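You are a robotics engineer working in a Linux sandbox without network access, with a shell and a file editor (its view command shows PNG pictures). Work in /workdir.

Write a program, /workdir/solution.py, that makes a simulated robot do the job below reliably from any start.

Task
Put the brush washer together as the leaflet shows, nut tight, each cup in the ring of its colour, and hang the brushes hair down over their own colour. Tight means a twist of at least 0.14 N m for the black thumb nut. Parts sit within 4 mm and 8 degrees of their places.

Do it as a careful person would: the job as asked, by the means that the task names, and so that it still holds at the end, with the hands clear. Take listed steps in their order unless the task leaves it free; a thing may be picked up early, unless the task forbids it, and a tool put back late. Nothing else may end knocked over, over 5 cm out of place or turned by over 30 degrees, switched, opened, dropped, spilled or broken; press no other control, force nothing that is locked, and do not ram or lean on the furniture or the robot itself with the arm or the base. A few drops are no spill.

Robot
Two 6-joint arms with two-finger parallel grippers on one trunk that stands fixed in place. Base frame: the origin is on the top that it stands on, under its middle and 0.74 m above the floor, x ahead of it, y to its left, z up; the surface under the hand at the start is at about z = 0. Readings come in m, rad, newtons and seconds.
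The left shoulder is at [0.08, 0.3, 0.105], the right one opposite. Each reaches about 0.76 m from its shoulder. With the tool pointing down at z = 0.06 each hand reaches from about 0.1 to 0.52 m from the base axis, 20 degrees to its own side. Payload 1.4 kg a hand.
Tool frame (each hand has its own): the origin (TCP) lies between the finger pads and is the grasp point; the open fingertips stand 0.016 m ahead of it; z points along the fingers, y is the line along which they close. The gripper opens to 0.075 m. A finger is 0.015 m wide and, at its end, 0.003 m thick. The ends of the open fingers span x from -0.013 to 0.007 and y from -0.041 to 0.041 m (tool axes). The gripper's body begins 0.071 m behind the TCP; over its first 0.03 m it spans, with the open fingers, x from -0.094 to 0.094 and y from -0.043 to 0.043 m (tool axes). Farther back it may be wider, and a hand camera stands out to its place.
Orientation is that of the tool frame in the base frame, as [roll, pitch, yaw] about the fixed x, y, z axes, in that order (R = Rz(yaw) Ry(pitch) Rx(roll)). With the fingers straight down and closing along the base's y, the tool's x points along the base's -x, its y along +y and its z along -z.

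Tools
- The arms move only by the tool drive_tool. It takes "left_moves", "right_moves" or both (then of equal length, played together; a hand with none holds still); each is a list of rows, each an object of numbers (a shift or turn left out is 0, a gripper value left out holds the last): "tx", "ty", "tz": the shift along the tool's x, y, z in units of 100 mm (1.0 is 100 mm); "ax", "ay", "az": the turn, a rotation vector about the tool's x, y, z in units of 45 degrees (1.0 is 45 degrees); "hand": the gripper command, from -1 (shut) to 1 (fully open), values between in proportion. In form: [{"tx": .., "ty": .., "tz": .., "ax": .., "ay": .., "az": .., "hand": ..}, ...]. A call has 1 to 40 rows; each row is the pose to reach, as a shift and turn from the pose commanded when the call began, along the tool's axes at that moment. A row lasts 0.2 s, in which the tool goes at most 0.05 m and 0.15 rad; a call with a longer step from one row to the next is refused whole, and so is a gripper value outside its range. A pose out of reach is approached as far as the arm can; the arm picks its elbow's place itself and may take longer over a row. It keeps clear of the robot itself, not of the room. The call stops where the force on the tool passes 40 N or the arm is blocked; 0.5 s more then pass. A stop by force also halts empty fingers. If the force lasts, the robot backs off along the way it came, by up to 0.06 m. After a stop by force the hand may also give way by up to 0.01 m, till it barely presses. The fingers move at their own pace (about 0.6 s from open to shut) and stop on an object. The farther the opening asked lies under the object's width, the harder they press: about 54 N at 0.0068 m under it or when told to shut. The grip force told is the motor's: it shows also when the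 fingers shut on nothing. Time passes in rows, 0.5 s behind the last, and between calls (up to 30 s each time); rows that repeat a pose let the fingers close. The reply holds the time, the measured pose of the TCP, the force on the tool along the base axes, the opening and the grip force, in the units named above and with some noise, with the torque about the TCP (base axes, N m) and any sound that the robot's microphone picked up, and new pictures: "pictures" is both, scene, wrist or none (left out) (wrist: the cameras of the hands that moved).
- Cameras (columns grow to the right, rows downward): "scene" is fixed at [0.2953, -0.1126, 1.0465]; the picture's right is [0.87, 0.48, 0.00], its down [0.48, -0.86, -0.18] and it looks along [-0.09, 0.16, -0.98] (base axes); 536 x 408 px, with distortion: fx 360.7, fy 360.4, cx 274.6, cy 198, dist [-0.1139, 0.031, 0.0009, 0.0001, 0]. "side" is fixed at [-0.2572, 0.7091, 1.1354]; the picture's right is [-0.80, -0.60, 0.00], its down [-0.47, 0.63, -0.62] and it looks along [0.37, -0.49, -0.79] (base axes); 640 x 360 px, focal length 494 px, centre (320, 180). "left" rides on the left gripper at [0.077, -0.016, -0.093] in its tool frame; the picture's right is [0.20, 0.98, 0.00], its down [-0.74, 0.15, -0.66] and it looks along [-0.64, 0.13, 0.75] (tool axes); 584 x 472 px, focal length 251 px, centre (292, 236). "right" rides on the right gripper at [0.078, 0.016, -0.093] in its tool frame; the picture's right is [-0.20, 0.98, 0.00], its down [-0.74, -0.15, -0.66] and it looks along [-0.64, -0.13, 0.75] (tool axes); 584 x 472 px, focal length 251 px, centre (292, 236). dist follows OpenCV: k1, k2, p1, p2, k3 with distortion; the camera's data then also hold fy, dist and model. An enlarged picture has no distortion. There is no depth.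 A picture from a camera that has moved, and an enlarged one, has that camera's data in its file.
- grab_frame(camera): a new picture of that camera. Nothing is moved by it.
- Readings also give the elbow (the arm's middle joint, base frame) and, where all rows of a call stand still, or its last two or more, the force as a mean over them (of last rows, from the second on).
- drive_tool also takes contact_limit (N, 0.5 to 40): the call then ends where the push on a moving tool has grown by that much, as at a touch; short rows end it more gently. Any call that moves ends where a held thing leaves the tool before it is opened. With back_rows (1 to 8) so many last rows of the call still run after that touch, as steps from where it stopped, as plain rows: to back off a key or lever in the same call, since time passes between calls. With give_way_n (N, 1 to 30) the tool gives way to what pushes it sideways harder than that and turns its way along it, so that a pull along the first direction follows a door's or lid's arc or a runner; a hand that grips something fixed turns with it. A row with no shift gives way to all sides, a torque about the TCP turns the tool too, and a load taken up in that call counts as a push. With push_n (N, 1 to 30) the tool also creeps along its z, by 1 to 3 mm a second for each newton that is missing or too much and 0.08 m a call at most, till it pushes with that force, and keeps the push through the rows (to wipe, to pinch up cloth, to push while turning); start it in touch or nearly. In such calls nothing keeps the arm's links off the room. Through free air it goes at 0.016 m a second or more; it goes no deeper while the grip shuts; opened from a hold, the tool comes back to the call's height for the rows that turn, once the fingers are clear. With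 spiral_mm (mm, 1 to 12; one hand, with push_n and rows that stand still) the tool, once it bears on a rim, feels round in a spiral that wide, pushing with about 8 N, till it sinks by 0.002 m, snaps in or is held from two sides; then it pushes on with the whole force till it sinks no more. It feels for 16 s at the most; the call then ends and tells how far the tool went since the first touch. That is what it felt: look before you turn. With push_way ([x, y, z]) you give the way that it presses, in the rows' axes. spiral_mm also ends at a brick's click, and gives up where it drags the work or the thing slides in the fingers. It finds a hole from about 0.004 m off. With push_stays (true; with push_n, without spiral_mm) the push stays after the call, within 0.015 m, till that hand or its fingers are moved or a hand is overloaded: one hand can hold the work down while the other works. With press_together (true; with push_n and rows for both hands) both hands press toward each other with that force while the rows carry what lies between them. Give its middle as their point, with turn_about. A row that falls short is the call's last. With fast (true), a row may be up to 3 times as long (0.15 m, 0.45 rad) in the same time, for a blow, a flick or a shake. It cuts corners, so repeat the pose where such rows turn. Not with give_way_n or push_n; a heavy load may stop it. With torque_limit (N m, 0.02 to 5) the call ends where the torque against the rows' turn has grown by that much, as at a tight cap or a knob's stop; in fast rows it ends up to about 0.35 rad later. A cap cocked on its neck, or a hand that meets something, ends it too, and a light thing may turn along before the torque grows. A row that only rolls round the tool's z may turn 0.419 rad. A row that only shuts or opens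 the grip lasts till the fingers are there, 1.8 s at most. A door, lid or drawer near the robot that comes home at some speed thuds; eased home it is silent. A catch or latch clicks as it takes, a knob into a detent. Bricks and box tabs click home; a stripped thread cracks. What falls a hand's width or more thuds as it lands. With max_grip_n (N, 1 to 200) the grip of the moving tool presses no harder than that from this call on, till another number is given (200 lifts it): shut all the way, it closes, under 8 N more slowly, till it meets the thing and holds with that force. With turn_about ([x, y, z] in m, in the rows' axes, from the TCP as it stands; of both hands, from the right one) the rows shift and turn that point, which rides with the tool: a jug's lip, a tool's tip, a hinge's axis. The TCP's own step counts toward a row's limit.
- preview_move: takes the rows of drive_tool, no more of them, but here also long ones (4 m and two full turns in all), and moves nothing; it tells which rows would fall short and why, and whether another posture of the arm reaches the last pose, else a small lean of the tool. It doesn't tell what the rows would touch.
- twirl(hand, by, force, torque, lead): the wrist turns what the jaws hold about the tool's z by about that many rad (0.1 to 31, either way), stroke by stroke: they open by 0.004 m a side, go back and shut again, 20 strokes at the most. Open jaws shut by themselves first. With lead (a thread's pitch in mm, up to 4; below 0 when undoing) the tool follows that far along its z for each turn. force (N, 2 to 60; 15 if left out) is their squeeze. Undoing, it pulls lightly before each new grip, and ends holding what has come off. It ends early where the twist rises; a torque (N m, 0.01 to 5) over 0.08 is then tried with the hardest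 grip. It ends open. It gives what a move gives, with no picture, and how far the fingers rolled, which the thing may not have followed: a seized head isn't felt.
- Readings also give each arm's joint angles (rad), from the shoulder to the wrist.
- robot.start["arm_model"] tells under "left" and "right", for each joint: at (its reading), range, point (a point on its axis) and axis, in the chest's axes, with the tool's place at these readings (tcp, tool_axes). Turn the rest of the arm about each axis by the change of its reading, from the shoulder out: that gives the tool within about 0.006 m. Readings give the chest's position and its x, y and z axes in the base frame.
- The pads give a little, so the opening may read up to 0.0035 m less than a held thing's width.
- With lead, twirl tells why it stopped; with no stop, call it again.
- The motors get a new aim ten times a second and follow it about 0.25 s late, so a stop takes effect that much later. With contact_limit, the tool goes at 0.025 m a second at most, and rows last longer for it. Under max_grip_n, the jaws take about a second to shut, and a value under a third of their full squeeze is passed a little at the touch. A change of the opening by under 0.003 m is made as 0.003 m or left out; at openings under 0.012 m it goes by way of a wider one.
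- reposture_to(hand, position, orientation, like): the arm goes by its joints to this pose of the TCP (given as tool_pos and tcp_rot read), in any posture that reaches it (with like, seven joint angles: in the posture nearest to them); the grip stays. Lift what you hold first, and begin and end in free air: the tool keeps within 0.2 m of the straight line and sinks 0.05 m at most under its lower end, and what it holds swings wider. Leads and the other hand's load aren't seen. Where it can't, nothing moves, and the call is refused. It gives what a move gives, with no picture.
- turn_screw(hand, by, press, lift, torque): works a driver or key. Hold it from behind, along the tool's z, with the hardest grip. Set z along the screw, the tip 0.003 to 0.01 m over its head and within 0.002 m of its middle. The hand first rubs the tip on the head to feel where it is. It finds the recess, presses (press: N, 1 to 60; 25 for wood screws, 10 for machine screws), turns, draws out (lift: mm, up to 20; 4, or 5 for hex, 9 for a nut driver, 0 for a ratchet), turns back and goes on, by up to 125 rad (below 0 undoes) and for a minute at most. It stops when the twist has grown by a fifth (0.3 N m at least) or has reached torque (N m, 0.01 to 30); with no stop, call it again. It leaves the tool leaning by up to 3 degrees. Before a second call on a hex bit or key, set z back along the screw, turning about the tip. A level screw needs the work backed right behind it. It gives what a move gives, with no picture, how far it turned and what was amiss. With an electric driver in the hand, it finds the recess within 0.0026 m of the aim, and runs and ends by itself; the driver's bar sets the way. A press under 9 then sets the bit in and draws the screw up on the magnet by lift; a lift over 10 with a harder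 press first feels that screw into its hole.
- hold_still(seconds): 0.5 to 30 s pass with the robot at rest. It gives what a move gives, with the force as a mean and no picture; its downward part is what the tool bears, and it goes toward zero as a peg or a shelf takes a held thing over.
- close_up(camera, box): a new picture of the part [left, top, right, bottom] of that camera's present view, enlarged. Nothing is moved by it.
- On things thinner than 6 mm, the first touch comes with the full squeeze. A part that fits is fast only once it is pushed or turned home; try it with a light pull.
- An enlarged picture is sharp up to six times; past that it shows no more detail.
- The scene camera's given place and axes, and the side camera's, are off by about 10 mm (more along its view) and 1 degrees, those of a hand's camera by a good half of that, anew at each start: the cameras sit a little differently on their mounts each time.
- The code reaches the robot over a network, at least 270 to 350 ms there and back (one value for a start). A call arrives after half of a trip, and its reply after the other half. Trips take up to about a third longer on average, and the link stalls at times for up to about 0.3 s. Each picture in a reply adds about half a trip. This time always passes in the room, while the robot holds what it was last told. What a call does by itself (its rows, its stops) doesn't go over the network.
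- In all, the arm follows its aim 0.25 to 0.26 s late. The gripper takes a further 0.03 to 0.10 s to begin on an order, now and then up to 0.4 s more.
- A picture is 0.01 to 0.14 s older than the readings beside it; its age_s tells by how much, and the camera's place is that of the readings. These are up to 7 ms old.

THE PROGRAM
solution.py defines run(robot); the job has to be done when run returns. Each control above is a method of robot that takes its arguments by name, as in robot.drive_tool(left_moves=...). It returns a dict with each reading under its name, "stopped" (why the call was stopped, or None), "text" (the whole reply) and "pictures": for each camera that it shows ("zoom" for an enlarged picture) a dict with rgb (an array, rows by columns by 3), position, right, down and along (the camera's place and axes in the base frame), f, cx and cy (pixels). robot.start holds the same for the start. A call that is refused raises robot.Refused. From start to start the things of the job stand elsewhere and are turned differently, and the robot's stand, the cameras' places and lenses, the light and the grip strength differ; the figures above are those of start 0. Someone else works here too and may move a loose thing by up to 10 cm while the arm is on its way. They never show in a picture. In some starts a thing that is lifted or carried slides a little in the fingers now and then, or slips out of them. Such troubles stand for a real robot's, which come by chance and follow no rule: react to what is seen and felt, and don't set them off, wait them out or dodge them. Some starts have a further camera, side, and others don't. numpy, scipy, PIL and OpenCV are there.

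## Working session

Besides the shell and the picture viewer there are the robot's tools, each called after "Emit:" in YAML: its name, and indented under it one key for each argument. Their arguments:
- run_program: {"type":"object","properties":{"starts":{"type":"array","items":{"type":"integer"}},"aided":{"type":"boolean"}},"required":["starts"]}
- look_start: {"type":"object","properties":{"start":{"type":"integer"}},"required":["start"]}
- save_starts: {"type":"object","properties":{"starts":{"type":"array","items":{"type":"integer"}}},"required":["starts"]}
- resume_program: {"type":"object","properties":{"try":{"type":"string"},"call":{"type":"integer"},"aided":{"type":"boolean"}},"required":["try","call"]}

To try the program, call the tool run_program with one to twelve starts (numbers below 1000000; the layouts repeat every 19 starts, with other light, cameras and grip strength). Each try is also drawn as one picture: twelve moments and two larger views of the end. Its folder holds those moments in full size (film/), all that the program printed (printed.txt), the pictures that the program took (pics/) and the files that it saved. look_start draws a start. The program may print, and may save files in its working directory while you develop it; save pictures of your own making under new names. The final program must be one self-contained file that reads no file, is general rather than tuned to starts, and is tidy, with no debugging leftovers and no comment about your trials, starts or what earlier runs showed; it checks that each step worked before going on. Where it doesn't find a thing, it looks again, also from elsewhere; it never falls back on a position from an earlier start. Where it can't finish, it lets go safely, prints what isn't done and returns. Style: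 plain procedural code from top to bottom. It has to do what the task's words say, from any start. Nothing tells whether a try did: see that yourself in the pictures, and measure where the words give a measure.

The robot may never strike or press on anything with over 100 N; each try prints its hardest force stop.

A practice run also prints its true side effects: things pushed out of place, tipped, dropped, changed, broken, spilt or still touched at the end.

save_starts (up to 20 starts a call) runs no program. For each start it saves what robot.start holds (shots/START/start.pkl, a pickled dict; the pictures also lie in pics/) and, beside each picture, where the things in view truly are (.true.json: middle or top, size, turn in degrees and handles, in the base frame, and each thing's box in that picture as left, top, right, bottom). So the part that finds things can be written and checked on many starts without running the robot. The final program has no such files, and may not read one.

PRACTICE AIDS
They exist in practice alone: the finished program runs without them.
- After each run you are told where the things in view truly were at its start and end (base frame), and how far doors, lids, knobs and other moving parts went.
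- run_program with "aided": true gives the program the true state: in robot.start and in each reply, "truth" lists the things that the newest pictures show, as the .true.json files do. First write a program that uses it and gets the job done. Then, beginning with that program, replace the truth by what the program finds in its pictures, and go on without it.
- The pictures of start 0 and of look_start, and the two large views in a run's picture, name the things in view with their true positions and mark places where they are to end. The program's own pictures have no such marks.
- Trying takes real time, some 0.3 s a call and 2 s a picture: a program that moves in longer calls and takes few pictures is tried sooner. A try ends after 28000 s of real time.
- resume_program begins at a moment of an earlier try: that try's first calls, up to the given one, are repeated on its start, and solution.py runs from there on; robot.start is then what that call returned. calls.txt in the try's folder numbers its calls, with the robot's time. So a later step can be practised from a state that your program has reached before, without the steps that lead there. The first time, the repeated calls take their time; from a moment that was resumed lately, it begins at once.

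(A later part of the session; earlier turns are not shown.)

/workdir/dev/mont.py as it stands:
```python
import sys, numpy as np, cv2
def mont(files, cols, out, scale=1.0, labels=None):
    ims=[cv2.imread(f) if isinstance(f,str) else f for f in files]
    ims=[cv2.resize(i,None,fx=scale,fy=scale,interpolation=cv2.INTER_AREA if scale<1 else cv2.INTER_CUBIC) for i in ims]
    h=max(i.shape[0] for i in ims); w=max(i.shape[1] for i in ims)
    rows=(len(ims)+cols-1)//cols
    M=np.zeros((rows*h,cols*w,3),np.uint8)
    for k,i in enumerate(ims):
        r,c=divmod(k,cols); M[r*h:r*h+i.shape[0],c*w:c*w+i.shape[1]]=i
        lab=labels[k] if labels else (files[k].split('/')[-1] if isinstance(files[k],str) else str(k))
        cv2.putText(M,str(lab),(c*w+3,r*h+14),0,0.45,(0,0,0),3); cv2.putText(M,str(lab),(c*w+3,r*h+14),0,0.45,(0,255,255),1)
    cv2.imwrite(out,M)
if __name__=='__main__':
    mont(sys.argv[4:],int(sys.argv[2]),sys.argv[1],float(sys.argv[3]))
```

```bash
cd /workdir; cat src/6_job.py src/7_run.py
```

```text
# ---------------------------------------------------------------- looking round

def rest(hand):
    if np.abs(ARMS[hand]["q"] - RESTS[hand]).max() > 0.1:
        travel(hand, RESTS[hand])


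def work_with(hand):
    """Make room for this hand."""
    rest(other_hand(hand))


def survey():
    """Find all things with the scene camera, whose height is taken from the size of the base."""
    for hand in HANDS:
        rest(hand)
    view = scene_view()
    base = search_table(view, "base", unknown_height=True)
    if base is not None:
        sight = base[:3, 3] - view["pose"][:3, 3]
        view["pose"] = CELL["scene"] = shifted(view["pose"], -sight * base[2, 3] / sight[2])
    THINGS["leaflet"]["pose"] = find_leaflet(view)
    for kind in ("base", "cup", "grid", "hanger", "brush", "post", "nut"):
        for name, thing in THINGS.items():
            if thing["kind"] == kind:
                thing["pose"] = search_table(view, name)
        if kind == "brush":
            note_rack()
    CELL["area"] = [thing["pose"][:2, 3] for name, thing in THINGS.items()
                    if thing["pose"] is not None and name != "leaflet"]
    dev_survey(view)  #DEV


def align_scene_camera():
    """Shift the scene camera, and all that it saw, to where the hand's camera saw the base."""
    base = THINGS["base"]["pose"]
    seen = search_near(scene_view(base[:3, 3]), "base", wide=True)
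    shift = np.zeros(3) if seen is None else (base - seen)[:3, 3] * [1, 1, 0]
    dev_note("align", shift / MM)  #DEV
    if length(shift) < 0.05:
        CELL["scene"] = shifted(CELL["scene"], shift)
        CELL["rack"] = [(shifted(at, shift), *shape) for at, *shape in CELL["rack"]]
        for name, thing in THINGS.items():
            if name != "base" and thing["pose"] is not None:
                thing["pose"] = shifted(thing["pose"], shift)


def find(name):
    """Look for a thing that is not where it was: from above, then with the hands' cameras."""
    thing = THINGS[name]
    for hand in HANDS:
        rest(hand)
    last = thing["pose"] if thing["pose"] is not None else thing["last"]
    pose = None if last is None else search_table(scene_view(last[:3, 3]), name)
    if pose is None:
        pose = search_table(scene_view(), name)
    spots = grid_of([0.2, 0.42], [-0.2, 0.05, 0.3, 0.48], [0.0])
    for spot in sorted(spots, key=lambda spot: 0 if last is None else length(spot - last[:3, 3])):
        if pose is None:
            hand = HANDS[spot[1] < 0]
            work_with(hand)
            travel(hand, viewpoints(hand, spot, 1, (0.25, 0.35))[0])
            pose = search_table(hand_view(hand), name)
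    if pose is None:
        raise Trouble(f"the {name} is nowhere to be seen")
    note_pose(name, pose)
    thing["lost"] = False


def look_at(hand, name, view=None):
    """Take the thing's pose from the hand's camera. Returns how far it is from where it was thought to be."""
    thing = THINGS[name]
    before = thing["pose"]
    pose = search_near(view or hand_view(hand, core_of(thing["kind"], before)), name)
    if pose is None:
        pose = search_near(hand_view(hand), name, wide=True)
    if pose is None:
        thing["lost"] = True
        raise Trouble(f"the {name} is not where it was")
    note_pose(name, pose)
    dev_seen(name, before, pose)  #DEV
    return length(gap(before, pose) * [1, 1, 1, 0, 0, 0]) + 0.06 * length(gap(before, pose)[3:])


def grip_pivot(hand):
    """Frame at the grip, in the tool's: z along the held thing, y across the fingers."""
    arm = ARMS[hand]
    axis, origin = arm["grip"][:3, 2], arm["grip"][:3, 3]
    across = np.cross([0, 1, 0], axis) / length(np.cross([0, 1, 0], axis))
    pads = np.array([0, 0, 0.008])
    return frame(np.array([across, np.cross(axis, across), axis]).T, origin + axis * (axis @ (pads - origin)))


def look_in_hand(hand, views):
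    """Take from the pictures how the held thing sits in the fingers."""
    arm, tool = ARMS[hand], tool_pose(hand)
    thing = THINGS[arm["holds"]]
    sights, solids = [(view, thing) for view in views], known_solids([arm["holds"]])
    spread = [2, 0.4 if len(views) == 1 else 1, 2, 0.7, 3, GRIPS[thing["kind"]]["twist"]]
    pivot, held = tool @ grip_pivot(hand), tool @ arm["grip"]
    pose, share = fit(sights, held, spread, pivot, solids, reach=4)
    if share < 0.75:
        steps = np.arange(-0.012, 0.0121, 0.0015)
        shifts = grid_of(steps, [0.0], steps) @ pivot[:3, :3].T
        trials = [(pivot @ frame(spin(1, turn * DEG)) @ np.linalg.inv(pivot) @ held, shifts) for turn in range(-24, 25, 3)]
        for start in [start for view in views for start in scan(view, thing, trials, 0.0015, keep=2)]:
            other = fit(sights, start, spread, pivot, solids)
            if other[1] > share + 0.1:
                pose, share = other
    dev_held(hand, views, pose, share, gap(pivot, pose @ np.linalg.inv(held) @ pivot))  #DEV
    if share > 0.4:
        arm["grip"] = np.linalg.inv(tool) @ pose


# ---------------------------------------------------------------- taking and setting down

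def check_hold(hand):
    """Raise if the thing has left the fingers."""
    arm = ARMS[hand]
    name = arm["holds"]
    if name and arm["width"] < 0.55 * GRIPS[THINGS[name]["kind"]]["width"] * MM:
        THINGS[name].update(last=tool_pose(hand) @ arm["grip"], lost=True)
        arm["holds"] = None
        raise Trouble(f"the {name} has slipped out of the fingers")


def pick(hand, name, grip):
    arm, thing = ARMS[hand], THINGS[name]
    sizes = GRIPS[thing["kind"]]
    work_with(hand)
    hover = shifted(thing["pose"] @ np.linalg.inv(grip), HOVER * UP)
    travel(hand, joints_for(hand, hover), sizes["open"] * MM)
    if look_at(hand, name) > 0.02:
        raise Trouble(f"the {name} has been moved")
    tool = thing["pose"] @ np.linalg.inv(grip)
    slide(hand, shifted(tool, 0.7 * HOVER * UP))
    settle(hand, tool, (2, 2, 2.5))
    if tool_pose(hand)[2, 3] > tool[2, 3] + 0.005:
        slide(hand, shifted(tool, HOVER * UP))
        raise Trouble(f"the fingers met something on their way down to the {name}")
    width = set_fingers(hand, 0, sizes["force"])
    dev_note("gripped", name, width / MM, gap(tool, tool_pose(hand)) / ([MM] * 3 + [DEG] * 3))  #DEV
    if not -4.5 < width / MM - sizes["width"] < 2:
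        set_fingers(hand, sizes["open"] * MM)
        slide(hand, shifted(tool, HOVER * UP))
        raise Trouble(f"the fingers have not got the {name}")
    arm.update(holds=name, grip=np.linalg.inv(tool_pose(hand)) @ thing["pose"])
    arm["grip"] = shifted(arm["grip"], [0, -grip_pivot(hand)[1, 3], 0])
    thing.update(pose=None, seated=False)
    slide(hand, shifted(tool, HOVER * UP), 0.012)
    check_hold(hand)
    look_in_hand(hand, [framed_view(hand, body_of(thing["kind"], tool_pose(hand) @ arm["grip"]))])


def let_go(hand):
    """Open the fingers a little and draw them clear of the thing."""
    arm, tool = ARMS[hand], tool_pose(hand)
    name = arm["holds"]
    thing = THINGS[name]
    thing["pose"], arm["holds"] = tool @ arm["grip"], None
    set_fingers(hand, min(WIDEST, (GRIPS[thing["kind"]]["width"] + 11) * MM))
    standing_rod = thing["kind"] in ("post", "brush") and not is_lying(thing["pose"])
    ways = [-0.04 * tool[:3, 2], -0.03 * tool[:3, 2] + 0.02 * UP] if standing_rod else \
        [HOVER * UP, 0.045 * UP, 0.03 * UP, 0.015 * UP]
    rooms = [joint_room(joints_for(hand, shifted(tool, way))) for way in ways]
    slide(hand, shifted(tool, ways[np.argmax(np.minimum(rooms, 0))]), 0.01)


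def lay_down(hand, spot):
    """Set the held thing on the table, to take it anew."""
    arm = ARMS[hand]
    name = arm["holds"]
    tool = best_seat_pose(hand, name, spot, arm["grip"])[1]
    travel(hand, joints_for(hand, shifted(tool, HOVER * UP)))
    check_hold(hand)
    slide(hand, shifted(tool, 0.012 * UP))
    slide(hand, shifted(tool, -0.0015 * UP), 0.004)
    check_hold(hand)
    dev_note("laid", name, gap(tool, tool_pose(hand)) / ([MM] * 3 + [DEG] * 3))  #DEV
    if tool_pose(hand)[2, 3] > tool[2, 3] + 0.008:
        slide(hand, shifted(tool, HOVER * UP))
        CELL["rack"].append(tube(0, 30, 0, 30, frame(p=spot[:3, 3] * [1, 1, 0])))
        raise Trouble("something lies on the spot")
    let_go(hand)
    look_at(hand, name)


def seat_of(name):
    thing = THINGS[name]
    return THINGS[thing["host"]]["pose"] @ thing["seat"]


def place_watcher(hand, name):
    """Bring the other hand's camera to where it sees the held thing and its seat from a second side."""
    arm, watcher, kind = ARMS[hand], other_hand(hand), THINGS[name]["kind"]
    entry = carry(seat_of(name), GRIPS[kind]["depth"] * MM * UP)
    spots = np.vstack([carry(tool_pose(hand) @ arm["grip"], np.array(BULK[kind])[:, :3] * MM), [entry] * 4])
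    own = unit(entry - (tool_pose(hand) @ arm["mount"])[:3, 3])
    balls = robot_balls(hand, arm["q"], hand_balls(hand, arm["width"]))
    solids = known_solids([name, THINGS[name]["host"]])
    postures = view_postures(watcher, (entry + THINGS["base"]["pose"][:3, 3]) / 2, (0.28, 0.48), (5, 50))
    best = (0, None)
    for q in [ARMS[watcher]["q"]] * (ARMS[watcher]["watches"] == name) + list(postures):
        eye = (tool_pose(watcher, q) @ ARMS[watcher]["mount"])[:3, 3]
        way = unit(entry - eye)
        score = (1 - hidden(spots, eye, solids, balls).mean()) * abs(np.cross(unit(way * [1, 1, 0]), unit(own * [1, 1, 0]))[2])
        score *= 1 - 0.08 * length(q - ARMS[watcher]["q"])
        best = max(best, (score, q), key=lambda item: item[0])
    dev_note("watcher", len(postures), best[0], best[1])  #DEV
    if best[0] < 0.15:
        rest(watcher)
    elif best[1] is not ARMS[watcher]["q"]:
        travel(watcher, best[1], WIDEST)
        ARMS[watcher]["watches"] = name


def watcher_view(hand, points):
    """A picture of the watching hand's camera, whose place is taken from the washer in it; None if that fails."""
    watcher, base = other_hand(hand), THINGS["base"]
    if not ARMS[watcher]["watches"]:
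        return None
    view = framed_view(watcher, np.vstack([points, carry(base["pose"], circle(80, 12, "any", 8)[:, :3] * MM)]))
    seen = search_near(view, "base", loose=True)
    if seen is None:
        return None
    dev_note("watched", DEV["best"][2], gap(base["pose"], seen) / ([MM] * 3 + [DEG] * 3))  #DEV
    return dict(view, pose=base["pose"] @ np.linalg.inv(seen) @ view["pose"])


def sight_seat(hand, name):
    """Look at the washer and the held thing together, from two sides if possible."""
    thing = THINGS[name]
    host = THINGS[thing["host"]]
    middle = (seat_of(name)[:3, 3] + THINGS["base"]["pose"][:3, 3] + 2 * tool_pose(hand)[:3, 3]) / 4
    views = [hand_view(hand, middle, 1.15)]
    thing["pose"] = tool_pose(hand) @ ARMS[hand]["grip"]
    try:
        look_at(hand, "base", views[0])
        views += filter(None, [watcher_view(hand, body_of(thing["kind"], thing["pose"]))])
        look_in_hand(hand, views)
        thing["pose"] = tool_pose(hand) @ ARMS[hand]["grip"]
        if host["kind"] != "base":
            pose, share = fit([(view, host) for view in views], host["pose"], [1.5, 1.5, 1, 0.5, 0.5, 3],
                              solids=known_solids([thing["host"]]), reach=4)
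            dev_checked(views, thing["host"], pose, share, np.r_[(pose - host["pose"])[:3, 3], gap(host["pose"], pose)[5]])  #DEV
            if share > 0.5:
                host["pose"] = pose
    finally:
        thing["pose"] = None


def bring_over_seat(hand, name):
    """Hold the thing just over its seat. Returns the tool's pose with the thing home."""
    arm, depth = ARMS[hand], GRIPS[THINGS[name]["kind"]]["depth"] * MM
    tool = best_seat_pose(hand, name, seat_of(name), arm["grip"])[1]
    turn = np.linalg.inv(seat_of(name)) @ tool @ arm["grip"]
    work_with(hand)
    travel(hand, joints_for(hand, within_reach(hand, shifted(tool, (depth + 0.02) * UP))))
    place_watcher(hand, name)
    for _ in range(4):
        check_hold(hand)
        sight_seat(hand, name)
        tool = level(seat_of(name), seat_of(name)[2, 3]) @ turn @ np.linalg.inv(arm["grip"])
        above = shifted(tool, (depth + 0.005) * UP)
        off = gap(tool_pose(hand) @ arm["grip"], above @ arm["grip"])
        dev_note("over", name, off / ([MM] * 3 + [DEG] * 3))  #DEV
        if length(off[:2]) > 0.02:
            raise Trouble("the washer has been moved")
        if length(off[:2]) < 0.002 and abs(off[2]) < 0.005 and length(off[3:]) < 2 * DEG:
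            return tool
        settle(hand, within_reach(hand, above), (1.2, 1.2, 2.5))
    raise Trouble(f"the {name} does not come to rest over its seat")


def insert(hand, name):
    """Lower the held thing into its seat and let go of it."""
    depth = GRIPS[THINGS[name]["kind"]]["depth"] * MM
    tool = bring_over_seat(hand, name)
    for height in (*np.arange(depth - 0.008, 0.004, -0.016), -0.003):
        short = lower_to(hand, shifted(tool, height * UP))
        dev_note("lowered", name, height / MM, (tool_pose(hand) - tool)[:3, 3] / MM, np.array(DEV["reply"][hand + "_ft_force"]))  #DEV
        if short > 0.0055:
            feel_in(hand)
            dev_note("felt", name, (tool_pose(hand) - tool)[:3, 3] / MM)  #DEV
            short = tool_pose(hand)[2, 3] - tool[2, 3] - height
        if short > 0.0055:
            slide(hand, within_reach(hand, shifted(tool, (depth + 0.015) * UP)))
            raise Trouble(f"the {name} does not go into its seat")
    let_go(hand)
    check_seated(hand, name)


def lower_to(hand, goal):
    """Go down to the goal. Returns by how much the tool stays over it."""
    slide(hand, goal, 0.004)
    check_hold(hand)
    return tool_pose(hand)[2, 3] - goal[2, 3]


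def feel_in(hand):
    arm = ARMS[hand]
    drive(hand, np.array([arm["aim"]] * 2), push_n=8, spiral_mm=3, push_way=(-tool_pose(hand)[2, :3]).tolist())
    forget_aim(hand)


def check_seated(hand, name):
    thing = THINGS[name]
    seat = thing["pose"] = seat_of(name)
    points = body_of(thing["kind"], seat)
    views = [hand_view(hand, core_of(thing["kind"], seat), 1.15)]
    look_at(hand, "base", views[0])
    views += filter(None, [watcher_view(hand, points)])
    turns, seat = GRIPS[thing["kind"]]["turns"], seat_of(name)
    pose, share = fit([(view, thing) for view in views], seat, [2, 2, 2, 2, 2, 3 * (turns < 10)],
                      solids=known_solids([name]), reach=4)
    off = np.r_[pose[:3, 3] - seat[:3, 3], np.arccos(min(1, pose[2, 2]))]
    dev_checked(views, name, pose, share, off)  #DEV
    thing.update(pose=seat, seated=True)


def fit_in(name):
    """Bring one thing to its seat, whatever happens to it on the way."""
    thing = THINGS[name]
    for _ in range(8):
        try:
            dev_mark("begin " + name)  #DEV
            for hand in HANDS:
                if ARMS[hand]["watches"]:
                    rest(hand)
            for needed in ("base", name):
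                if THINGS[needed]["lost"] or THINGS[needed]["pose"] is None and holder_of(needed) is None:
                    find(needed)
            hand = holder_of(name)
            if hand is None:
                _, hand, grip = best_grasp(name, thing["pose"], seat_of(name))
                if hand is None:
                    _, hand, grip = best_grasp(name, thing["pose"], None)
                if hand is None:
                    raise Trouble(f"no hand can take the {name}")
                pick(hand, name, grip)
            if best_seat_pose(hand, name, seat_of(name), ARMS[hand]["grip"])[0] <= 0:
                lay_down(hand, relay_spot(hand, name, seat_of(name)))
                continue
            dev_mark("holding " + name)  #DEV
            (screw_on if name == "nut" else insert)(hand, name)
            return True
        except Trouble as trouble:
            print(f"{name}: {trouble}")
            dev_trouble(name, trouble)  #DEV
    return False


def holder_of(name):
    return next((hand for hand in HANDS if ARMS[hand]["holds"] == name), None)


def screw_on(hand, name):
    bring_over_seat(hand, name)
    dev_nut(hand)  #DEV


# ---------------------------------------------------------------- the job

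def start_up(robot):
    cv2.setNumThreads(1)
    pictures = robot.start["pictures"]
    CELL.update(robot=robot, rng=np.random.default_rng(0), rack=[], scene=camera_pose(pictures["scene"]), lenses={
        camera: dict(size=np.array(picture["rgb"].shape[1::-1]), f=picture["f"], centre=np.array([picture["cx"], picture["cy"]]))
        for camera, picture in pictures.items()})
    for hand in HANDS:
        ARMS[hand] = dict(offsets=np.zeros(6), origin=SHOULDERS[hand], mount=MOUNTS[hand], holds=None, grip=None,
                          watches=None)
    take_readings(robot.start)
    for hand in HANDS:
        forget_aim(hand)

    def add(name, kind, colour=None, host=None, seat=None):
        THINGS[name] = dict(kind=kind, colour=colour, host=host, seat=seat, pose=None, last=None, lost=False, seated=False)

    add("leaflet", "leaflet")
    add("base", "base")
    for k, colour in enumerate(COLOURS):
        add(f"{colour} cup", "cup", colour, "base", around(k, 52) @ frame(p=[0, 0, 0.012]))
    for k, colour in enumerate(COLOURS):
        add(f"grid for the {colour} cup", "grid", None, "base", around(k, 52) @ frame(p=[0, 0, 0.016]))
    add("post", "post", None, "base", frame(p=[0, 0, 0.012]))
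    add("hanger", "hanger", None, "post", frame(p=[0, 0, 0.094]))
    add("nut", "nut", None, "hanger", frame(p=[0, 0, 0.032]))
    for k, colour in enumerate(COLOURS):
        for which, side in zip(("first", "second"), (-1, 1) if k < 2 else (1, -1)):
            add(f"{which} {colour} brush", "brush", colour, "hanger", around(k, 52) @ frame(p=[0, side * 0.015, -0.0615]))


def prepare():
    survey()
    for hand in HANDS:
        work_with(hand)
        for _ in range(4):
            try:
                if THINGS["base"]["pose"] is None or THINGS["base"]["lost"]:
                    find("base")
                calibrate_camera(hand)
                calibrate_arm(hand)
                break
            except Trouble as trouble:
                print(f"{hand} arm: {trouble}")
                dev_trouble("base", trouble)  #DEV
                THINGS["base"]["lost"] = True
        if hand == "left":
            rest(hand)
            align_scene_camera()


def assemble():
    """Fit in the things in the leaflet's order. Returns the names of those that are left."""
    order = [name for name, thing in THINGS.items() if thing["host"]]
    for name in order:
        if not THINGS[name]["seated"] and not fit_in(name):
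            break
    return [name for name in order if not THINGS[name]["seated"]]


def run(robot):
    start_up(robot)
    prepare()
    left = assemble()
    for hand in HANDS:
        rest(hand)
    print("Not done: " + ", ".join(left) if left else "All done.")
```

```bash
cd /workdir; cat dev/harness.py dev/mk.sh dev/ed.py dev/dog.py dev/lib.py
```

```text
# ================================================================ dev harness
import pickle, time, json, os, traceback
np.set_printoptions(precision=1, suppress=True, linewidth=220)
DEV = dict(n=0, truth=[], clock=0, pics=0)
_log = open('log.txt', 'a', buffering=1)
def log(*a): print(f"[{DEV['n']} {DEV['clock']:.0f}s cpu{time.process_time():.0f}]", *[f'{x:.2f}' if isinstance(x, (float, np.floating)) else x for x in a], file=_log)
class Proxy:
    def __init__(s, r): s.r = r; s.start = r.start; s.Refused = r.Refused
    def __getattr__(s, k):
        def f(**kw):
            try: r = getattr(s.r, k)(**kw)
            except s.Refused as e:
                DEV['n'] += 1; log('REFUSED', k, e); raise
            DEV['n'] += 1; DEV['clock'] = r.get('clock', DEV['clock']); DEV['reply'] = r
            assert DEV['n'] < 4000
            if r.get('truth'): DEV['truth'] = r['truth']; print(json.dumps([DEV['n'], r['truth']]), file=open('truth.txt', 'a'))
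            print(DEV['n'], k, {a: (len(b) if a.endswith('moves') else b) for a, b in kw.items()}, '\n', r.get('text'), file=open('replies.txt', 'a'))
            return r
        return f
def dev_true(name, pose, raw=0):
    th = THINGS[name]; mid = dict(base=18, cup=22.5, grid=27, post=63, hanger=10, nut=8, brush=85)[th['kind']]
    c = carry(pose, mid * MM * UP); key = th['kind']
    T = [t for t in DEV['truth'] if key in t['name'].split()[-1] and (not th['colour'] or th['colour'] in t['name'])]
    if not T: return ''
    if key == 'hanger': c = carry(pose, 14 * MM * UP); P = [np.array(t['handles'][0]) for t in T]
    else: P = [np.array(t['centre']) for t in T]
    k = np.argmin([length(p - c) for p in P]); return (c - P[k], T[k]['tilt']) if raw else f"err{(c - P[k]) / MM} tilt{T[k]['tilt']}"
def dev_draw(view, items, tag):
    im = view['image'].clip(0, 255).astype(np.uint8)[:, :, ::-1].copy()
    for thing, pose in items:
        P = outline(view, thing, pose); u, n, off, st = nearest_edges(view, P, 2.5); hid = hidden(P[:, :3], view['pose'][:3, 3], [], view['balls'])
        for p, o, s, h in zip(u, off, st, hid):
            if np.abs(p).max() < 5000: cv2.circle(im, tuple(np.round((p - .5) * 8).astype(int).tolist()), 8, (255, 0, 255) if h else (0, 255, 0) if s > .035 and abs(o) < 1.3 else (0, 0, 255), -1, cv2.LINE_AA, 3)
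    cv2.putText(im, f"{DEV['n']} {tag}", (4, 16), 0, .55, (0, 255, 255), 1)
    cv2.imwrite(f"v{DEV['n']:04d}_{tag.replace(' ', '_')}.jpg", im)
def dev_keep(view, tag, **more):
    pickle.dump(dict(view=dict(view, image=view['image'].round().clip(0, 255).astype(np.uint8), slopes={}), ARMS=ARMS, THINGS=THINGS, rack=CELL['rack'], **more), open(f"s{DEV['n']:04d}_{tag.replace(' ', '_')}.pkl", 'wb'))
def dev_reply(hand, reply):
    if reply['stopped'] or np.abs(ARMS[hand]['aim'] - ARMS[hand]['q']).max() > 0.06 or 'sound' in reply['text']:
        log('  stop', hand, reply['stopped'], 'F', np.array(reply[hand + '_ft_force']), 'lag', (ARMS[hand]['aim'] - ARMS[hand]['q']) * 1e3, [l for l in reply['text'].split('\n') if 'sound' in l])
def dev_candidate(view, name, pose, share):
    DEV['view'] = view; print(DEV['n'], name, round(share, 2), pose[:3, 3] / MM, file=open('cands.txt', 'a'))
    if DEV.get('best', (0, 0, 0))[:2] != (DEV['n'], name) or share > DEV['best'][2]: DEV['best'] = (DEV['n'], name, share)
def dev_note(*a, **k):
    log(*a)
    if a[0] == 'fingers': dev_draw(k['views'][0][0], [(k['views'][0][1], k['pose'])], 'fingers')
    if a[0] == 'solve': dev_draw(DEV['view'], [], 'solve')
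def dev_survey(view):
    dev_draw(view, [(t, t['pose']) for t in THINGS.values() if t['pose'] is not None], 'survey'); dev_keep(view, 'survey')
    log('survey missing', [n for n, t in THINGS.items() if t['pose'] is None])
def dev_seen(name, before, pose):
    log('seen', name, DEV['best'][2], 'moved', (pose - before)[:3, 3] / MM, gap(before, pose)[3:] / DEG, dev_true(name, pose))
    dev_draw(DEV['view'], [(THINGS[name], pose)], 'seen ' + name); dev_keep(DEV['view'], 'seen', name=name, before=before, pose=pose, truth=DEV['truth'])
def dev_rel(name, pose):
    a, b = dev_true(name, pose, 1), dev_true('base', THINGS['base']['pose'], 1)
    return '' if a == '' or b == '' else f'rel{(a[0] - b[0]) / MM} tilt{a[1]}'
def dev_held(hand, views, pose, share, g):
    name = ARMS[hand]['holds']
    log('held', name, len(views), share, g / ([MM] * 3 + [DEG] * 3), dev_rel(name, pose), 'mytilt', np.arccos(min(1, pose[2, 2])) / DEG)
    b = THINGS['base']
    for k, view in enumerate(views): dev_draw(view, [(THINGS[name], pose)] + [(b, b['pose'])] * (len(views) > 1), f'held{k} ' + name); dev_keep(view, f'held{k}', name=name, hand=hand, pose=pose, truth=DEV['truth'])
def dev_checked(views, name, pose, share, off):
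    log('checked', name, len(views), share, off / ([MM] * 3 + [DEG]), dev_rel(name, pose))
    for k, view in enumerate(views): dev_draw(view, [(THINGS[name], pose)], f'check{k} ' + name); dev_keep(view, f'check{k}', name=name, pose=pose, truth=DEV['truth'])
def dev_trouble(name, trouble):
    log('TROUBLE', name, trouble)
    if 'view' in DEV: dev_draw(DEV['view'], [(t, t['pose']) for t in THINGS.values() if t['pose'] is not None and t['kind'] != 'leaflet'], 'trouble'); dev_keep(DEV['view'], 'trouble', name=name)
    DEV['troubles'] = DEV.get('troubles', 0) + 1
    if DEV['troubles'] > MAXTROUBLE: raise SystemError('too many troubles')
def dev_mark(tag):
    log('MARK', tag)
    pickle.dump((DEV['n'], ARMS, THINGS, {k: v for k, v in CELL.items() if k != 'robot'}), open(f"ck{DEV['n']:04d}.pkl", 'wb'))
    if STOP and STOP in tag: raise SystemError('stop at ' + tag)
def dev_nut(hand):
    dev_mark('nut over stud'); raise SystemError('nut')
_run = run
def run(robot):
    robot = Proxy(robot)
    try:
        if not RESUME: return _run(robot)
        import glob
        here = np.r_[[angles(frame(Rotation.from_euler('xyz', robot.start[h + '_tcp_rot']).as_matrix(), robot.start[h + '_tool_pos'] - SHOULDERS[h])) for h in HANDS]]
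        def far(f):
            a = pickle.load(open(f, 'rb'))[1]; return np.abs(here - [a[h]['q'] for h in HANDS]).sum()
        f = min(sorted(glob.glob('/workdir/runs/' + RESUME + '/ck*.pkl'))[::-1], key=far); log('resume', f, far(f) * 1e3)
        DEV['n'], a, t, c = pickle.load(open(f, 'rb')); robot.start.setdefault('pictures', {}); robot.start['pictures'].setdefault('scene', dict(rgb=np.zeros((2, 2, 3)), f=1, cx=1, cy=1, right=[1, 0, 0], down=[0, 1, 0], along=[0, 0, 1], position=[0, 0, 0])); start_up(robot); fresh = {n: dict(host=x['host'], seat=x['seat']) for n, x in THINGS.items()}; [t[n].update(x) for n, x in fresh.items()]; [a[h].setdefault(k, v) for h in HANDS for k, v in ARMS[h].items()]; [t[n].setdefault(k, v) for n in t for k, v in THINGS[n].items()]; ARMS.update(a); THINGS.update(t); CELL.update(c, robot=robot); cv2.setNumThreads(1)
        if 'resumed' in globals(): return resumed(robot)
        print('left', assemble())
        for hand in HANDS: rest(hand)
    except SystemError as e: print('END', e); log('END', e)
    except Exception: log(traceback.format_exc()); print(traceback.format_exc()[-600:])
    finally: log('finished')
#!/bin/bash
# mk.sh WATCH [STOP [RESUME [extra files...]]]
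w=$1; stop=$2; res=$3; shift; shift; shift
(echo "WATCH=$w; STOP='$stop'; RESUME='$res'; MAXTROUBLE=${MAXTROUBLE:-8}"; cat /workdir/dev/dog.py; echo; cat /workdir/src/*.py /workdir/dev/harness.py "$@") > /workdir/solution.py
python3 -m py_compile /workdir/solution.py
import glob
def sub(a,b,n=1):
    F=[f for f in sorted(glob.glob('/workdir/src/*.py')) if a in open(f).read()]
    assert len(F)==1,(F,a); s=open(F[0]).read(); assert n==0 or s.count(a)==n,(s.count(a),a); open(F[0],'w').write(s.replace(a,b))
def between(a,b,new):
    """replace from the start of a up to (not including) b"""
    F=[f for f in sorted(glob.glob('/workdir/src/*.py')) if a in open(f).read()]
    assert len(F)==1,(F,a); s=open(F[0]).read(); i=s.index(a); j=s.index(b,i+1) if b else len(s); open(F[0],'w').write(s[:i]+new+s[j:])
def func(name,new):
    F=[f for f in sorted(glob.glob('/workdir/src/*.py')) if f'\ndef {name}(' in open(f).read()]
    assert len(F)==1,(F,name); s=open(F[0]).read(); i=s.index(f'\ndef {name}(')+1; j=s.find('\n\n\n',i); j=len(s) if j<0 else j+3
    open(F[0],'w').write(s[:i]+(new.strip('\n')+'\n\n\n' if new.strip() else '')+s[j:])
import os as _o; _o.environ["OMP_NUM_THREADS"]="1"; _o.environ["OPENBLAS_NUM_THREADS"]="1"
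import signal as _signal, os as _os
def _watchdog(*a):
    print('WATCHDOG', flush=True); _os._exit(3)
_signal.signal(_signal.SIGALRM, _watchdog); _signal.alarm(WATCH)
import json,time,sys,pickle,glob
for f in sorted(glob.glob('/workdir/src/[1-5]*.py')): exec(compile(open(f).read(),f,'exec'))
from mont import mont
np.set_printoptions(precision=2,suppress=True,linewidth=200); cv2.setNumThreads(1)
CAND=[]
def dev_candidate(view,name,pose,share): CAND.append((name,pose,share))
def unpack(v): return dict(v,image=v['image'].astype(np.float32),slopes={})
def lying(c,az,half,roll=0): 
    R=spin(2,az)@spin(1,np.pi/2)@spin(2,roll); return frame(R,np.array(c)-half*R[:,2])
def truths(s):
    T=json.load(open(f'/workdir/shots/{s}/pics/000_scene.true.json'))['things']; out={}
    for cam in ('side','left','right'):
        for t in json.load(open(f'/workdir/shots/{s}/pics/000_{cam}.true.json'))['things']:
            if not any(t['centre']==u['centre'] for u in T): T.append(t)
    for t in T:
        kind=[k for k in ('base','cup','grid','post','hanger','nut','brush') if k in t['name']][0]; c=np.array(t['centre']); y=t['yaw']*DEG
        col=[k for k in COLOURS if k in t['name']]; name=(col[0]+' ' if col else '')+kind
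        if kind in('grid','brush'): name+=' %d'%(1+sum(n.startswith(name) for n in out))
        if kind=='post': P=lying(c,y+np.pi,.063,np.pi/2)
        elif kind=='brush': P=lying(c,y-np.pi/2,.085)
        elif kind=='hanger': P=frame(spin(2,y+np.pi/2),np.array(t['handles'][0])*[1,1,0])
        else: P=frame(spin(2,y+np.pi/2),c*[1,1,0])
        out[name]=dict(kind=kind,pose=P,colour=col[0] if col else None)
    return out
def blank():
    THINGS.clear(); CELL.update(rack=[],rng=np.random.default_rng(0))
    for h in HANDS: ARMS[h]=dict(offsets=np.zeros(6),origin=SHOULDERS[h],mount=MOUNTS[h],q=RESTS[h],holds=None,width=.075)
    for n in ['leaflet','base']+[c+' cup' for c in COLOURS]+['grid 1','grid 2','grid 3','hanger']+[f'{c} brush {i}' for c in COLOURS for i in (1,2)]+['post','nut']:
        w=n.split(); THINGS[n]=dict(kind=[k for k in w if k in SOLIDS][0],colour=w[0] if w[0] in COLOURS else None,pose=None,seated=False)
def draw(view,items,im=None,size=1):
    im=view['image'].clip(0,255).astype(np.uint8)[:,:,::-1].copy() if im is None else im
    for thing,pose in items:
        P=outline(view,thing,pose); u,n,off,st=nearest_edges(view,P,2.5); hid=hidden(P[:,:3],view['pose'][:3,3],[],view['balls'])
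        for p,o,s,h in zip(u,off,st,hid):
            if np.abs(p).max()<5000: cv2.circle(im,tuple(np.round((p-.5)*8).astype(int).tolist()),8*size,(255,0,255) if h else (0,255,0) if s>.035 and abs(o)<1.3 else (0,0,255),-1,cv2.LINE_AA,3)
    return im
```

View /workdir/start0/pics/000_scene.png

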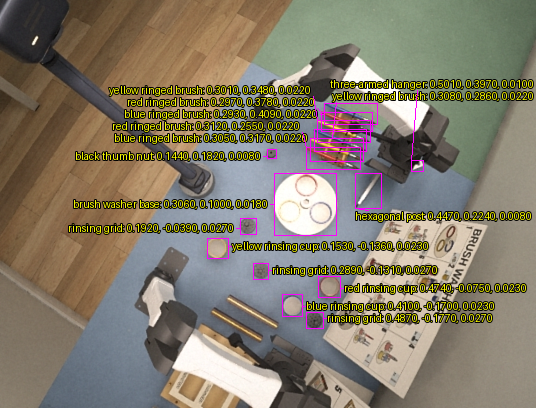

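```bash
cd /workdir/runs/014_start0; grep -v "lowered" log.txt | cut -c1-200 | tail -70; ls | grep -c . ; ls ck*
```

```text
[123 258s cpu25]   stop right stopped in row 2 (right hand): it sank and bears again, or is held from two sides; the commanded pose is now the measured one F [ 0.3 -0.1  0.1] lag [ 11.8  -2.9 -11.2   
[123 258s cpu25] felt yellow cup [-0.3 -3.1 -5.7]
[126 262s cpu26] seen base 0.70 moved [ 1.3  0.3 -0.1] [-0.   0.  -0.1] err[-3.9  3.5 -0.4] tilt0
[127 262s cpu26] watched 0.69 [ 1.5 -6.3  0.7 -0.7 -0.5 -1.9]
[127 262s cpu26] checked yellow cup 2 0.63 [-0.4 -0.1  1.1  0.4] rel[ 0.9 -1.1  0.5] tilt0
[127 262s cpu26] MARK begin grid for the blue cup
[131 274s cpu26] seen grid for the blue cup 0.84 moved [3.9 3.8 0.4] [ 0.1 -0.   0. ] err[-1.  -0.3  0.4] tilt0
[134 281s cpu26] gripped grid for the blue cup 10.90 [ 3.1 -0.9  1.5  0.   0.4 -0.1]
[136 283s cpu26] held grid for the blue cup 1 1.00 [ 3.4 -0.1 -2.8  0.2  0.1 -0. ] rel[ 4.2  0.8 -1.3] tilt1 mytilt 0.92
[136 283s cpu26] MARK holding grid for the blue cup
[137 288s cpu27] watcher 101 0.77 [-0.4 -0.9  2.1  1.2 -0.2 -0.4]
[139 294s cpu27] seen base 0.73 moved [ 0.6  1.  -0.9] [-0.2 -0.2 -0. ] err[-3.3  4.6 -1.3] tilt0
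[140 294s cpu28] watched 0.69 [ 0.8 -7.9 -1.5 -0.3  0.6 -1.9]
[140 294s cpu28] held grid for the blue cup 2 0.76 [-1.1  0.   0.7  0.2  0.1 -0. ] rel[1.1 0.3 0.4] tilt0 mytilt 0.88
[140 294s cpu28] over grid for the blue cup [  3.2   2.9 -16.6  -0.3  -0.8   0.2]
[146 302s cpu28] seen base 0.65 moved [ 0.3 -0.6  0.6] [-0.  -0.1 -0.2] err[-3.   4.  -0.7] tilt0
[147 302s cpu29] watched 0.67 [ 0.3 -7.1 -2.  -0.2  0.7 -1.8]
[147 302s cpu29] held grid for the blue cup 2 0.63 [-0.4  0.2 -0.4 -0.3 -0.2 -0. ] rel[ 1.   0.6 -0.1] tilt1 mytilt 0.47
[147 302s cpu29] over grid for the blue cup [ 0.5 -1.2 -0.  -0.2  0.4 -0.2]
[153 313s cpu30] seen base 0.70 moved [ 0.6  0.1 -0.4] [ 0.  -0.1 -0. ] err[-2.5  4.  -1.1] tilt0
[154 313s cpu30] watched 0.69 [-0.2 -7.1 -1.6 -0.2  0.9 -1.7]
[154 313s cpu30] checked grid for the blue cup 2 0.48 [ 0.9  0.6 -0.   0.5] rel[ 0.6  0.2 -0. ] tilt0
[154 313s cpu30] MARK begin grid for the red cup
[158 325s cpu31] seen grid for the red cup 0.92 moved [ 2.9  7.1 -0.8] [0.1 0.1 0. ] err[-1.4  4.  -0.8] tilt0
[161 332s cpu31] gripped grid for the red cup 0.00 [ 2.9 -0.   1.3  0.3  0.6  0.3]
[163 336s cpu31] TROUBLE grid for the red cup the fingers have not got the grid for the red cup
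[163 336s cpu31] MARK begin grid for the red cup
[166 338s cpu31] TROUBLE grid for the red cup the grid for the red cup is not where it was
[166 338s cpu31] MARK begin grid for the red cup
[170 354s cpu32] seen grid for the red cup 0.82 moved [4.7 0.2 0.5] [-0.1  0.  -0. ] err[-1.3 -2.2  0.5] tilt0
[173 361s cpu32] gripped grid for the red cup 11.20 [ 0.3  0.6  1.3 -0.6  0.3  0.1]
[175 363s cpu32] held grid for the red cup 1 0.93 [-0.6 -0.   1.6 -0.1  0.   0. ] rel[ 1.3 -4.7  4.2] tilt0 mytilt 0.31
[175 363s cpu32] MARK holding grid for the red cup
[176 369s cpu33] watcher 106 0.81 [ 1.2 -0.2  1.7  1.1 -0.1  0.8]
[178 374s cpu33] seen base 0.69 moved [ 0.6 -5.8  1. ] [-0.2  0.2 -1.6] err[-1.8 -1.7 -0.1] tilt0
[179 374s cpu34] watched 0.66 [-1.9  8.5 -0.1  0.1  0.2  1.9]
[179 374s cpu34] held grid for the red cup 2 0.47 [-2.3 -0.   2.4  0.2 -0.9  0. ] rel[1.1 1.7 0.6] tilt2 mytilt 0.06
[179 374s cpu34] over grid for the red cup [ 11.2  -0.  -14.5  -0.1   0.   -1.8]
[183 380s cpu34] seen base 0.71 moved [-1.2 -1.9  0.4] [-0.3  0.2 -0.3] err[-2.9 -3.5  0.3] tilt0
[184 380s cpu35] watched 0.67 [-0.8 10.6 -0.6  0.4 -0.   2.3]
[184 380s cpu35] held grid for the red cup 2 0.57 [-0.1 -0.1  0.2  0.3 -0.3  0. ] rel[0.4 1.9 1.3] tilt2 mytilt 0.13
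[184 380s cpu35] over grid for the red cup [ 0.9 -0.2  0.7  0.   0.1 -0.3]
[190 391s cpu36] seen base 0.73 moved [-0.3 -0.3 -0.6] [-0.2 -0.1  0.2] err[-3.2 -3.8 -0.3] tilt0
[191 391s cpu36] watched 0.69 [-1.1 10.5  0.4  0.4  0.   2. ]
[191 391s cpu36] checked grid for the red cup 2 0.73 [-0.7 -1.6 -0.1  0.8] rel[ 0.8 -0.3 -0.3] tilt0
[191 391s cpu36] MARK begin grid for the yellow cup
[196 411s cpu36] seen grid for the yellow cup 0.78 moved [ 2.6  9.4 -0.7] [-0. -0. -0.] err[-2.1  2.8 -0.7] tilt0
[199 418s cpu36] gripped grid for the yellow cup 10.80 [ 2.1 -0.2  1.7  0.1  0.2  0.2]
[201 420s cpu36] held grid for the yellow cup 1 0.98 [ 0.4  0.1 -3.8 -0.  -0.3 -0. ] rel[ 3.1  7.1 -3.8] tilt0 mytilt 0.57
[201 420s cpu36] MARK holding grid for the yellow cup
[202 427s cpu37] watcher 40 0.75 [-0.9 -1.   2.1  1.4  0.1 -0.4]
[205 434s cpu41] TROUBLE grid for the yellow cup the base is not where it was
[205 434s cpu41] MARK begin grid for the yellow cup
[208 452s cpu42] MARK holding grid for the yellow cup
[209 462s cpu42] watcher 29 0.79 [-0.5 -0.9  2.1  1.4 -0.2 -0.1]
[212 468s cpu47] TROUBLE grid for the yellow cup the base is not where it was
[212 468s cpu47] MARK begin grid for the yellow cup
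[215 487s cpu49] MARK holding grid for the yellow cup
[216 496s cpu49] watcher 39 0.78 [-0.6 -0.8  1.9  1.4 -0.1 -0.2]
[218 505s cpu50] seen base 0.61 moved [-1.5  7.9  0.1] [0.1 0.1 1.8] err[-4.4  4.5  0.1] tilt0
[219 505s cpu50] watched 0.68 [ 2.9 -7.3 -3.1  0.2  0.6 -2. ]
[219 505s cpu50] held grid for the yellow cup 2 0.71 [-0.1 -0.   1.6  0.1  1.  -0. ] rel[ 2.5 -1.3  0.6] tilt1 mytilt 1.19
[219 505s cpu50] over grid for the yellow cup [  6.8   4.3 -15.3  -0.   -1.2   2. ]
[222 509s cpu55] TROUBLE grid for the yellow cup the base is not where it was
[222 509s cpu55] MARK begin grid for the yellow cup
[225 528s cpu56] MARK holding grid for the yellow cup
[226 538s cpu57] watcher 46 0.80 [-0.4 -0.8  2.   1.3 -0.3  0.1]
[229 544s cpu61] TROUBLE grid for the yellow cup the base is not where it was
[229 544s cpu61] END too many troubles
[229 544s cpu61] finished
184
ck0044.pkl
ck0051.pkl
ck0069.pkl
ck0078.pkl
ck0101.pkl
ck0110.pkl
ck0127.pkl
ck0136.pkl
ck0154.pkl
ck0163.pkl
ck0166.pkl
ck0175.pkl
ck0191.pkl
ck0201.pkl
ck0205.pkl
ck0208.pkl
ck0212.pkl
ck0215.pkl
ck0222.pkl
ck0225.pkl
```

```bash
cd /workdir; cat dev/w1.py; ls runs/014_start0/s*.pkl | tail -30
```

```text
import sys; sys.path.insert(0,'/workdir/dev')
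from lib import *
ims=[]
for f in sys.argv[1:]:
    d=pickle.load(open(f,'rb')); v=unpack(d['view']); th=d['THINGS'][d['name']]; P=outline(v,th,d['pose']); u=project(v,P[:,:3])
    c=((u.min(0)+u.max(0))/2); h=(u.max(0)-u.min(0)).max()/2+12; k=560/(2*h)
    M=np.array([[k,0,280-k*(c[0]-.5)],[0,k,280-k*(c[1]-.5)]])
    im=cv2.warpAffine((255*(v['image']/255)**.6)[:,:,::-1],M,(560,560),flags=cv2.INTER_CUBIC).clip(0,255).astype(np.uint8)
    for p in u: cv2.circle(im,tuple(np.round(k*(p-c)+280).astype(int).tolist()),2,(0,255,0),-1)
    ims.append(im)
while len(ims)%3: ims.append(0*ims[0])
cv2.imwrite('view/a.png',np.vstack([np.hstack(ims[i:i+3]) for i in range(0,len(ims),3)]))
runs/014_start0/s0140_held1.pkl
runs/014_start0/s0146_seen.pkl
runs/014_start0/s0147_held0.pkl
runs/014_start0/s0147_held1.pkl
runs/014_start0/s0153_seen.pkl
runs/014_start0/s0154_check0.pkl
runs/014_start0/s0154_check1.pkl
runs/014_start0/s0158_seen.pkl
runs/014_start0/s0163_trouble.pkl
runs/014_start0/s0166_trouble.pkl
runs/014_start0/s0170_seen.pkl
runs/014_start0/s0175_held0.pkl
runs/014_start0/s0178_seen.pkl
runs/014_start0/s0179_held0.pkl
runs/014_start0/s0179_held1.pkl
runs/014_start0/s0183_seen.pkl
runs/014_start0/s0184_held0.pkl
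runs/014_start0/s0184_held1.pkl
runs/014_start0/s0190_seen.pkl
runs/014_start0/s0191_check0.pkl
runs/014_start0/s0191_check1.pkl
runs/014_start0/s0196_seen.pkl
runs/014_start0/s0201_held0.pkl
runs/014_start0/s0205_trouble.pkl
runs/014_start0/s0212_trouble.pkl
runs/014_start0/s0218_seen.pkl
runs/014_start0/s0219_held0.pkl
runs/014_start0/s0219_held1.pkl
runs/014_start0/s0222_trouble.pkl
runs/014_start0/s0229_trouble.pkl
```

```bash
cd /workdir; python3 dev/mont.py view/a.png 2 1 runs/014_start0/v0205_trouble.jpg runs/014_start0/v0218_seen_base.jpg runs/014_start0/v0219_held1*.jpg runs/014_start0/v0191_check0*.jpg
```

```text
(no output)
```

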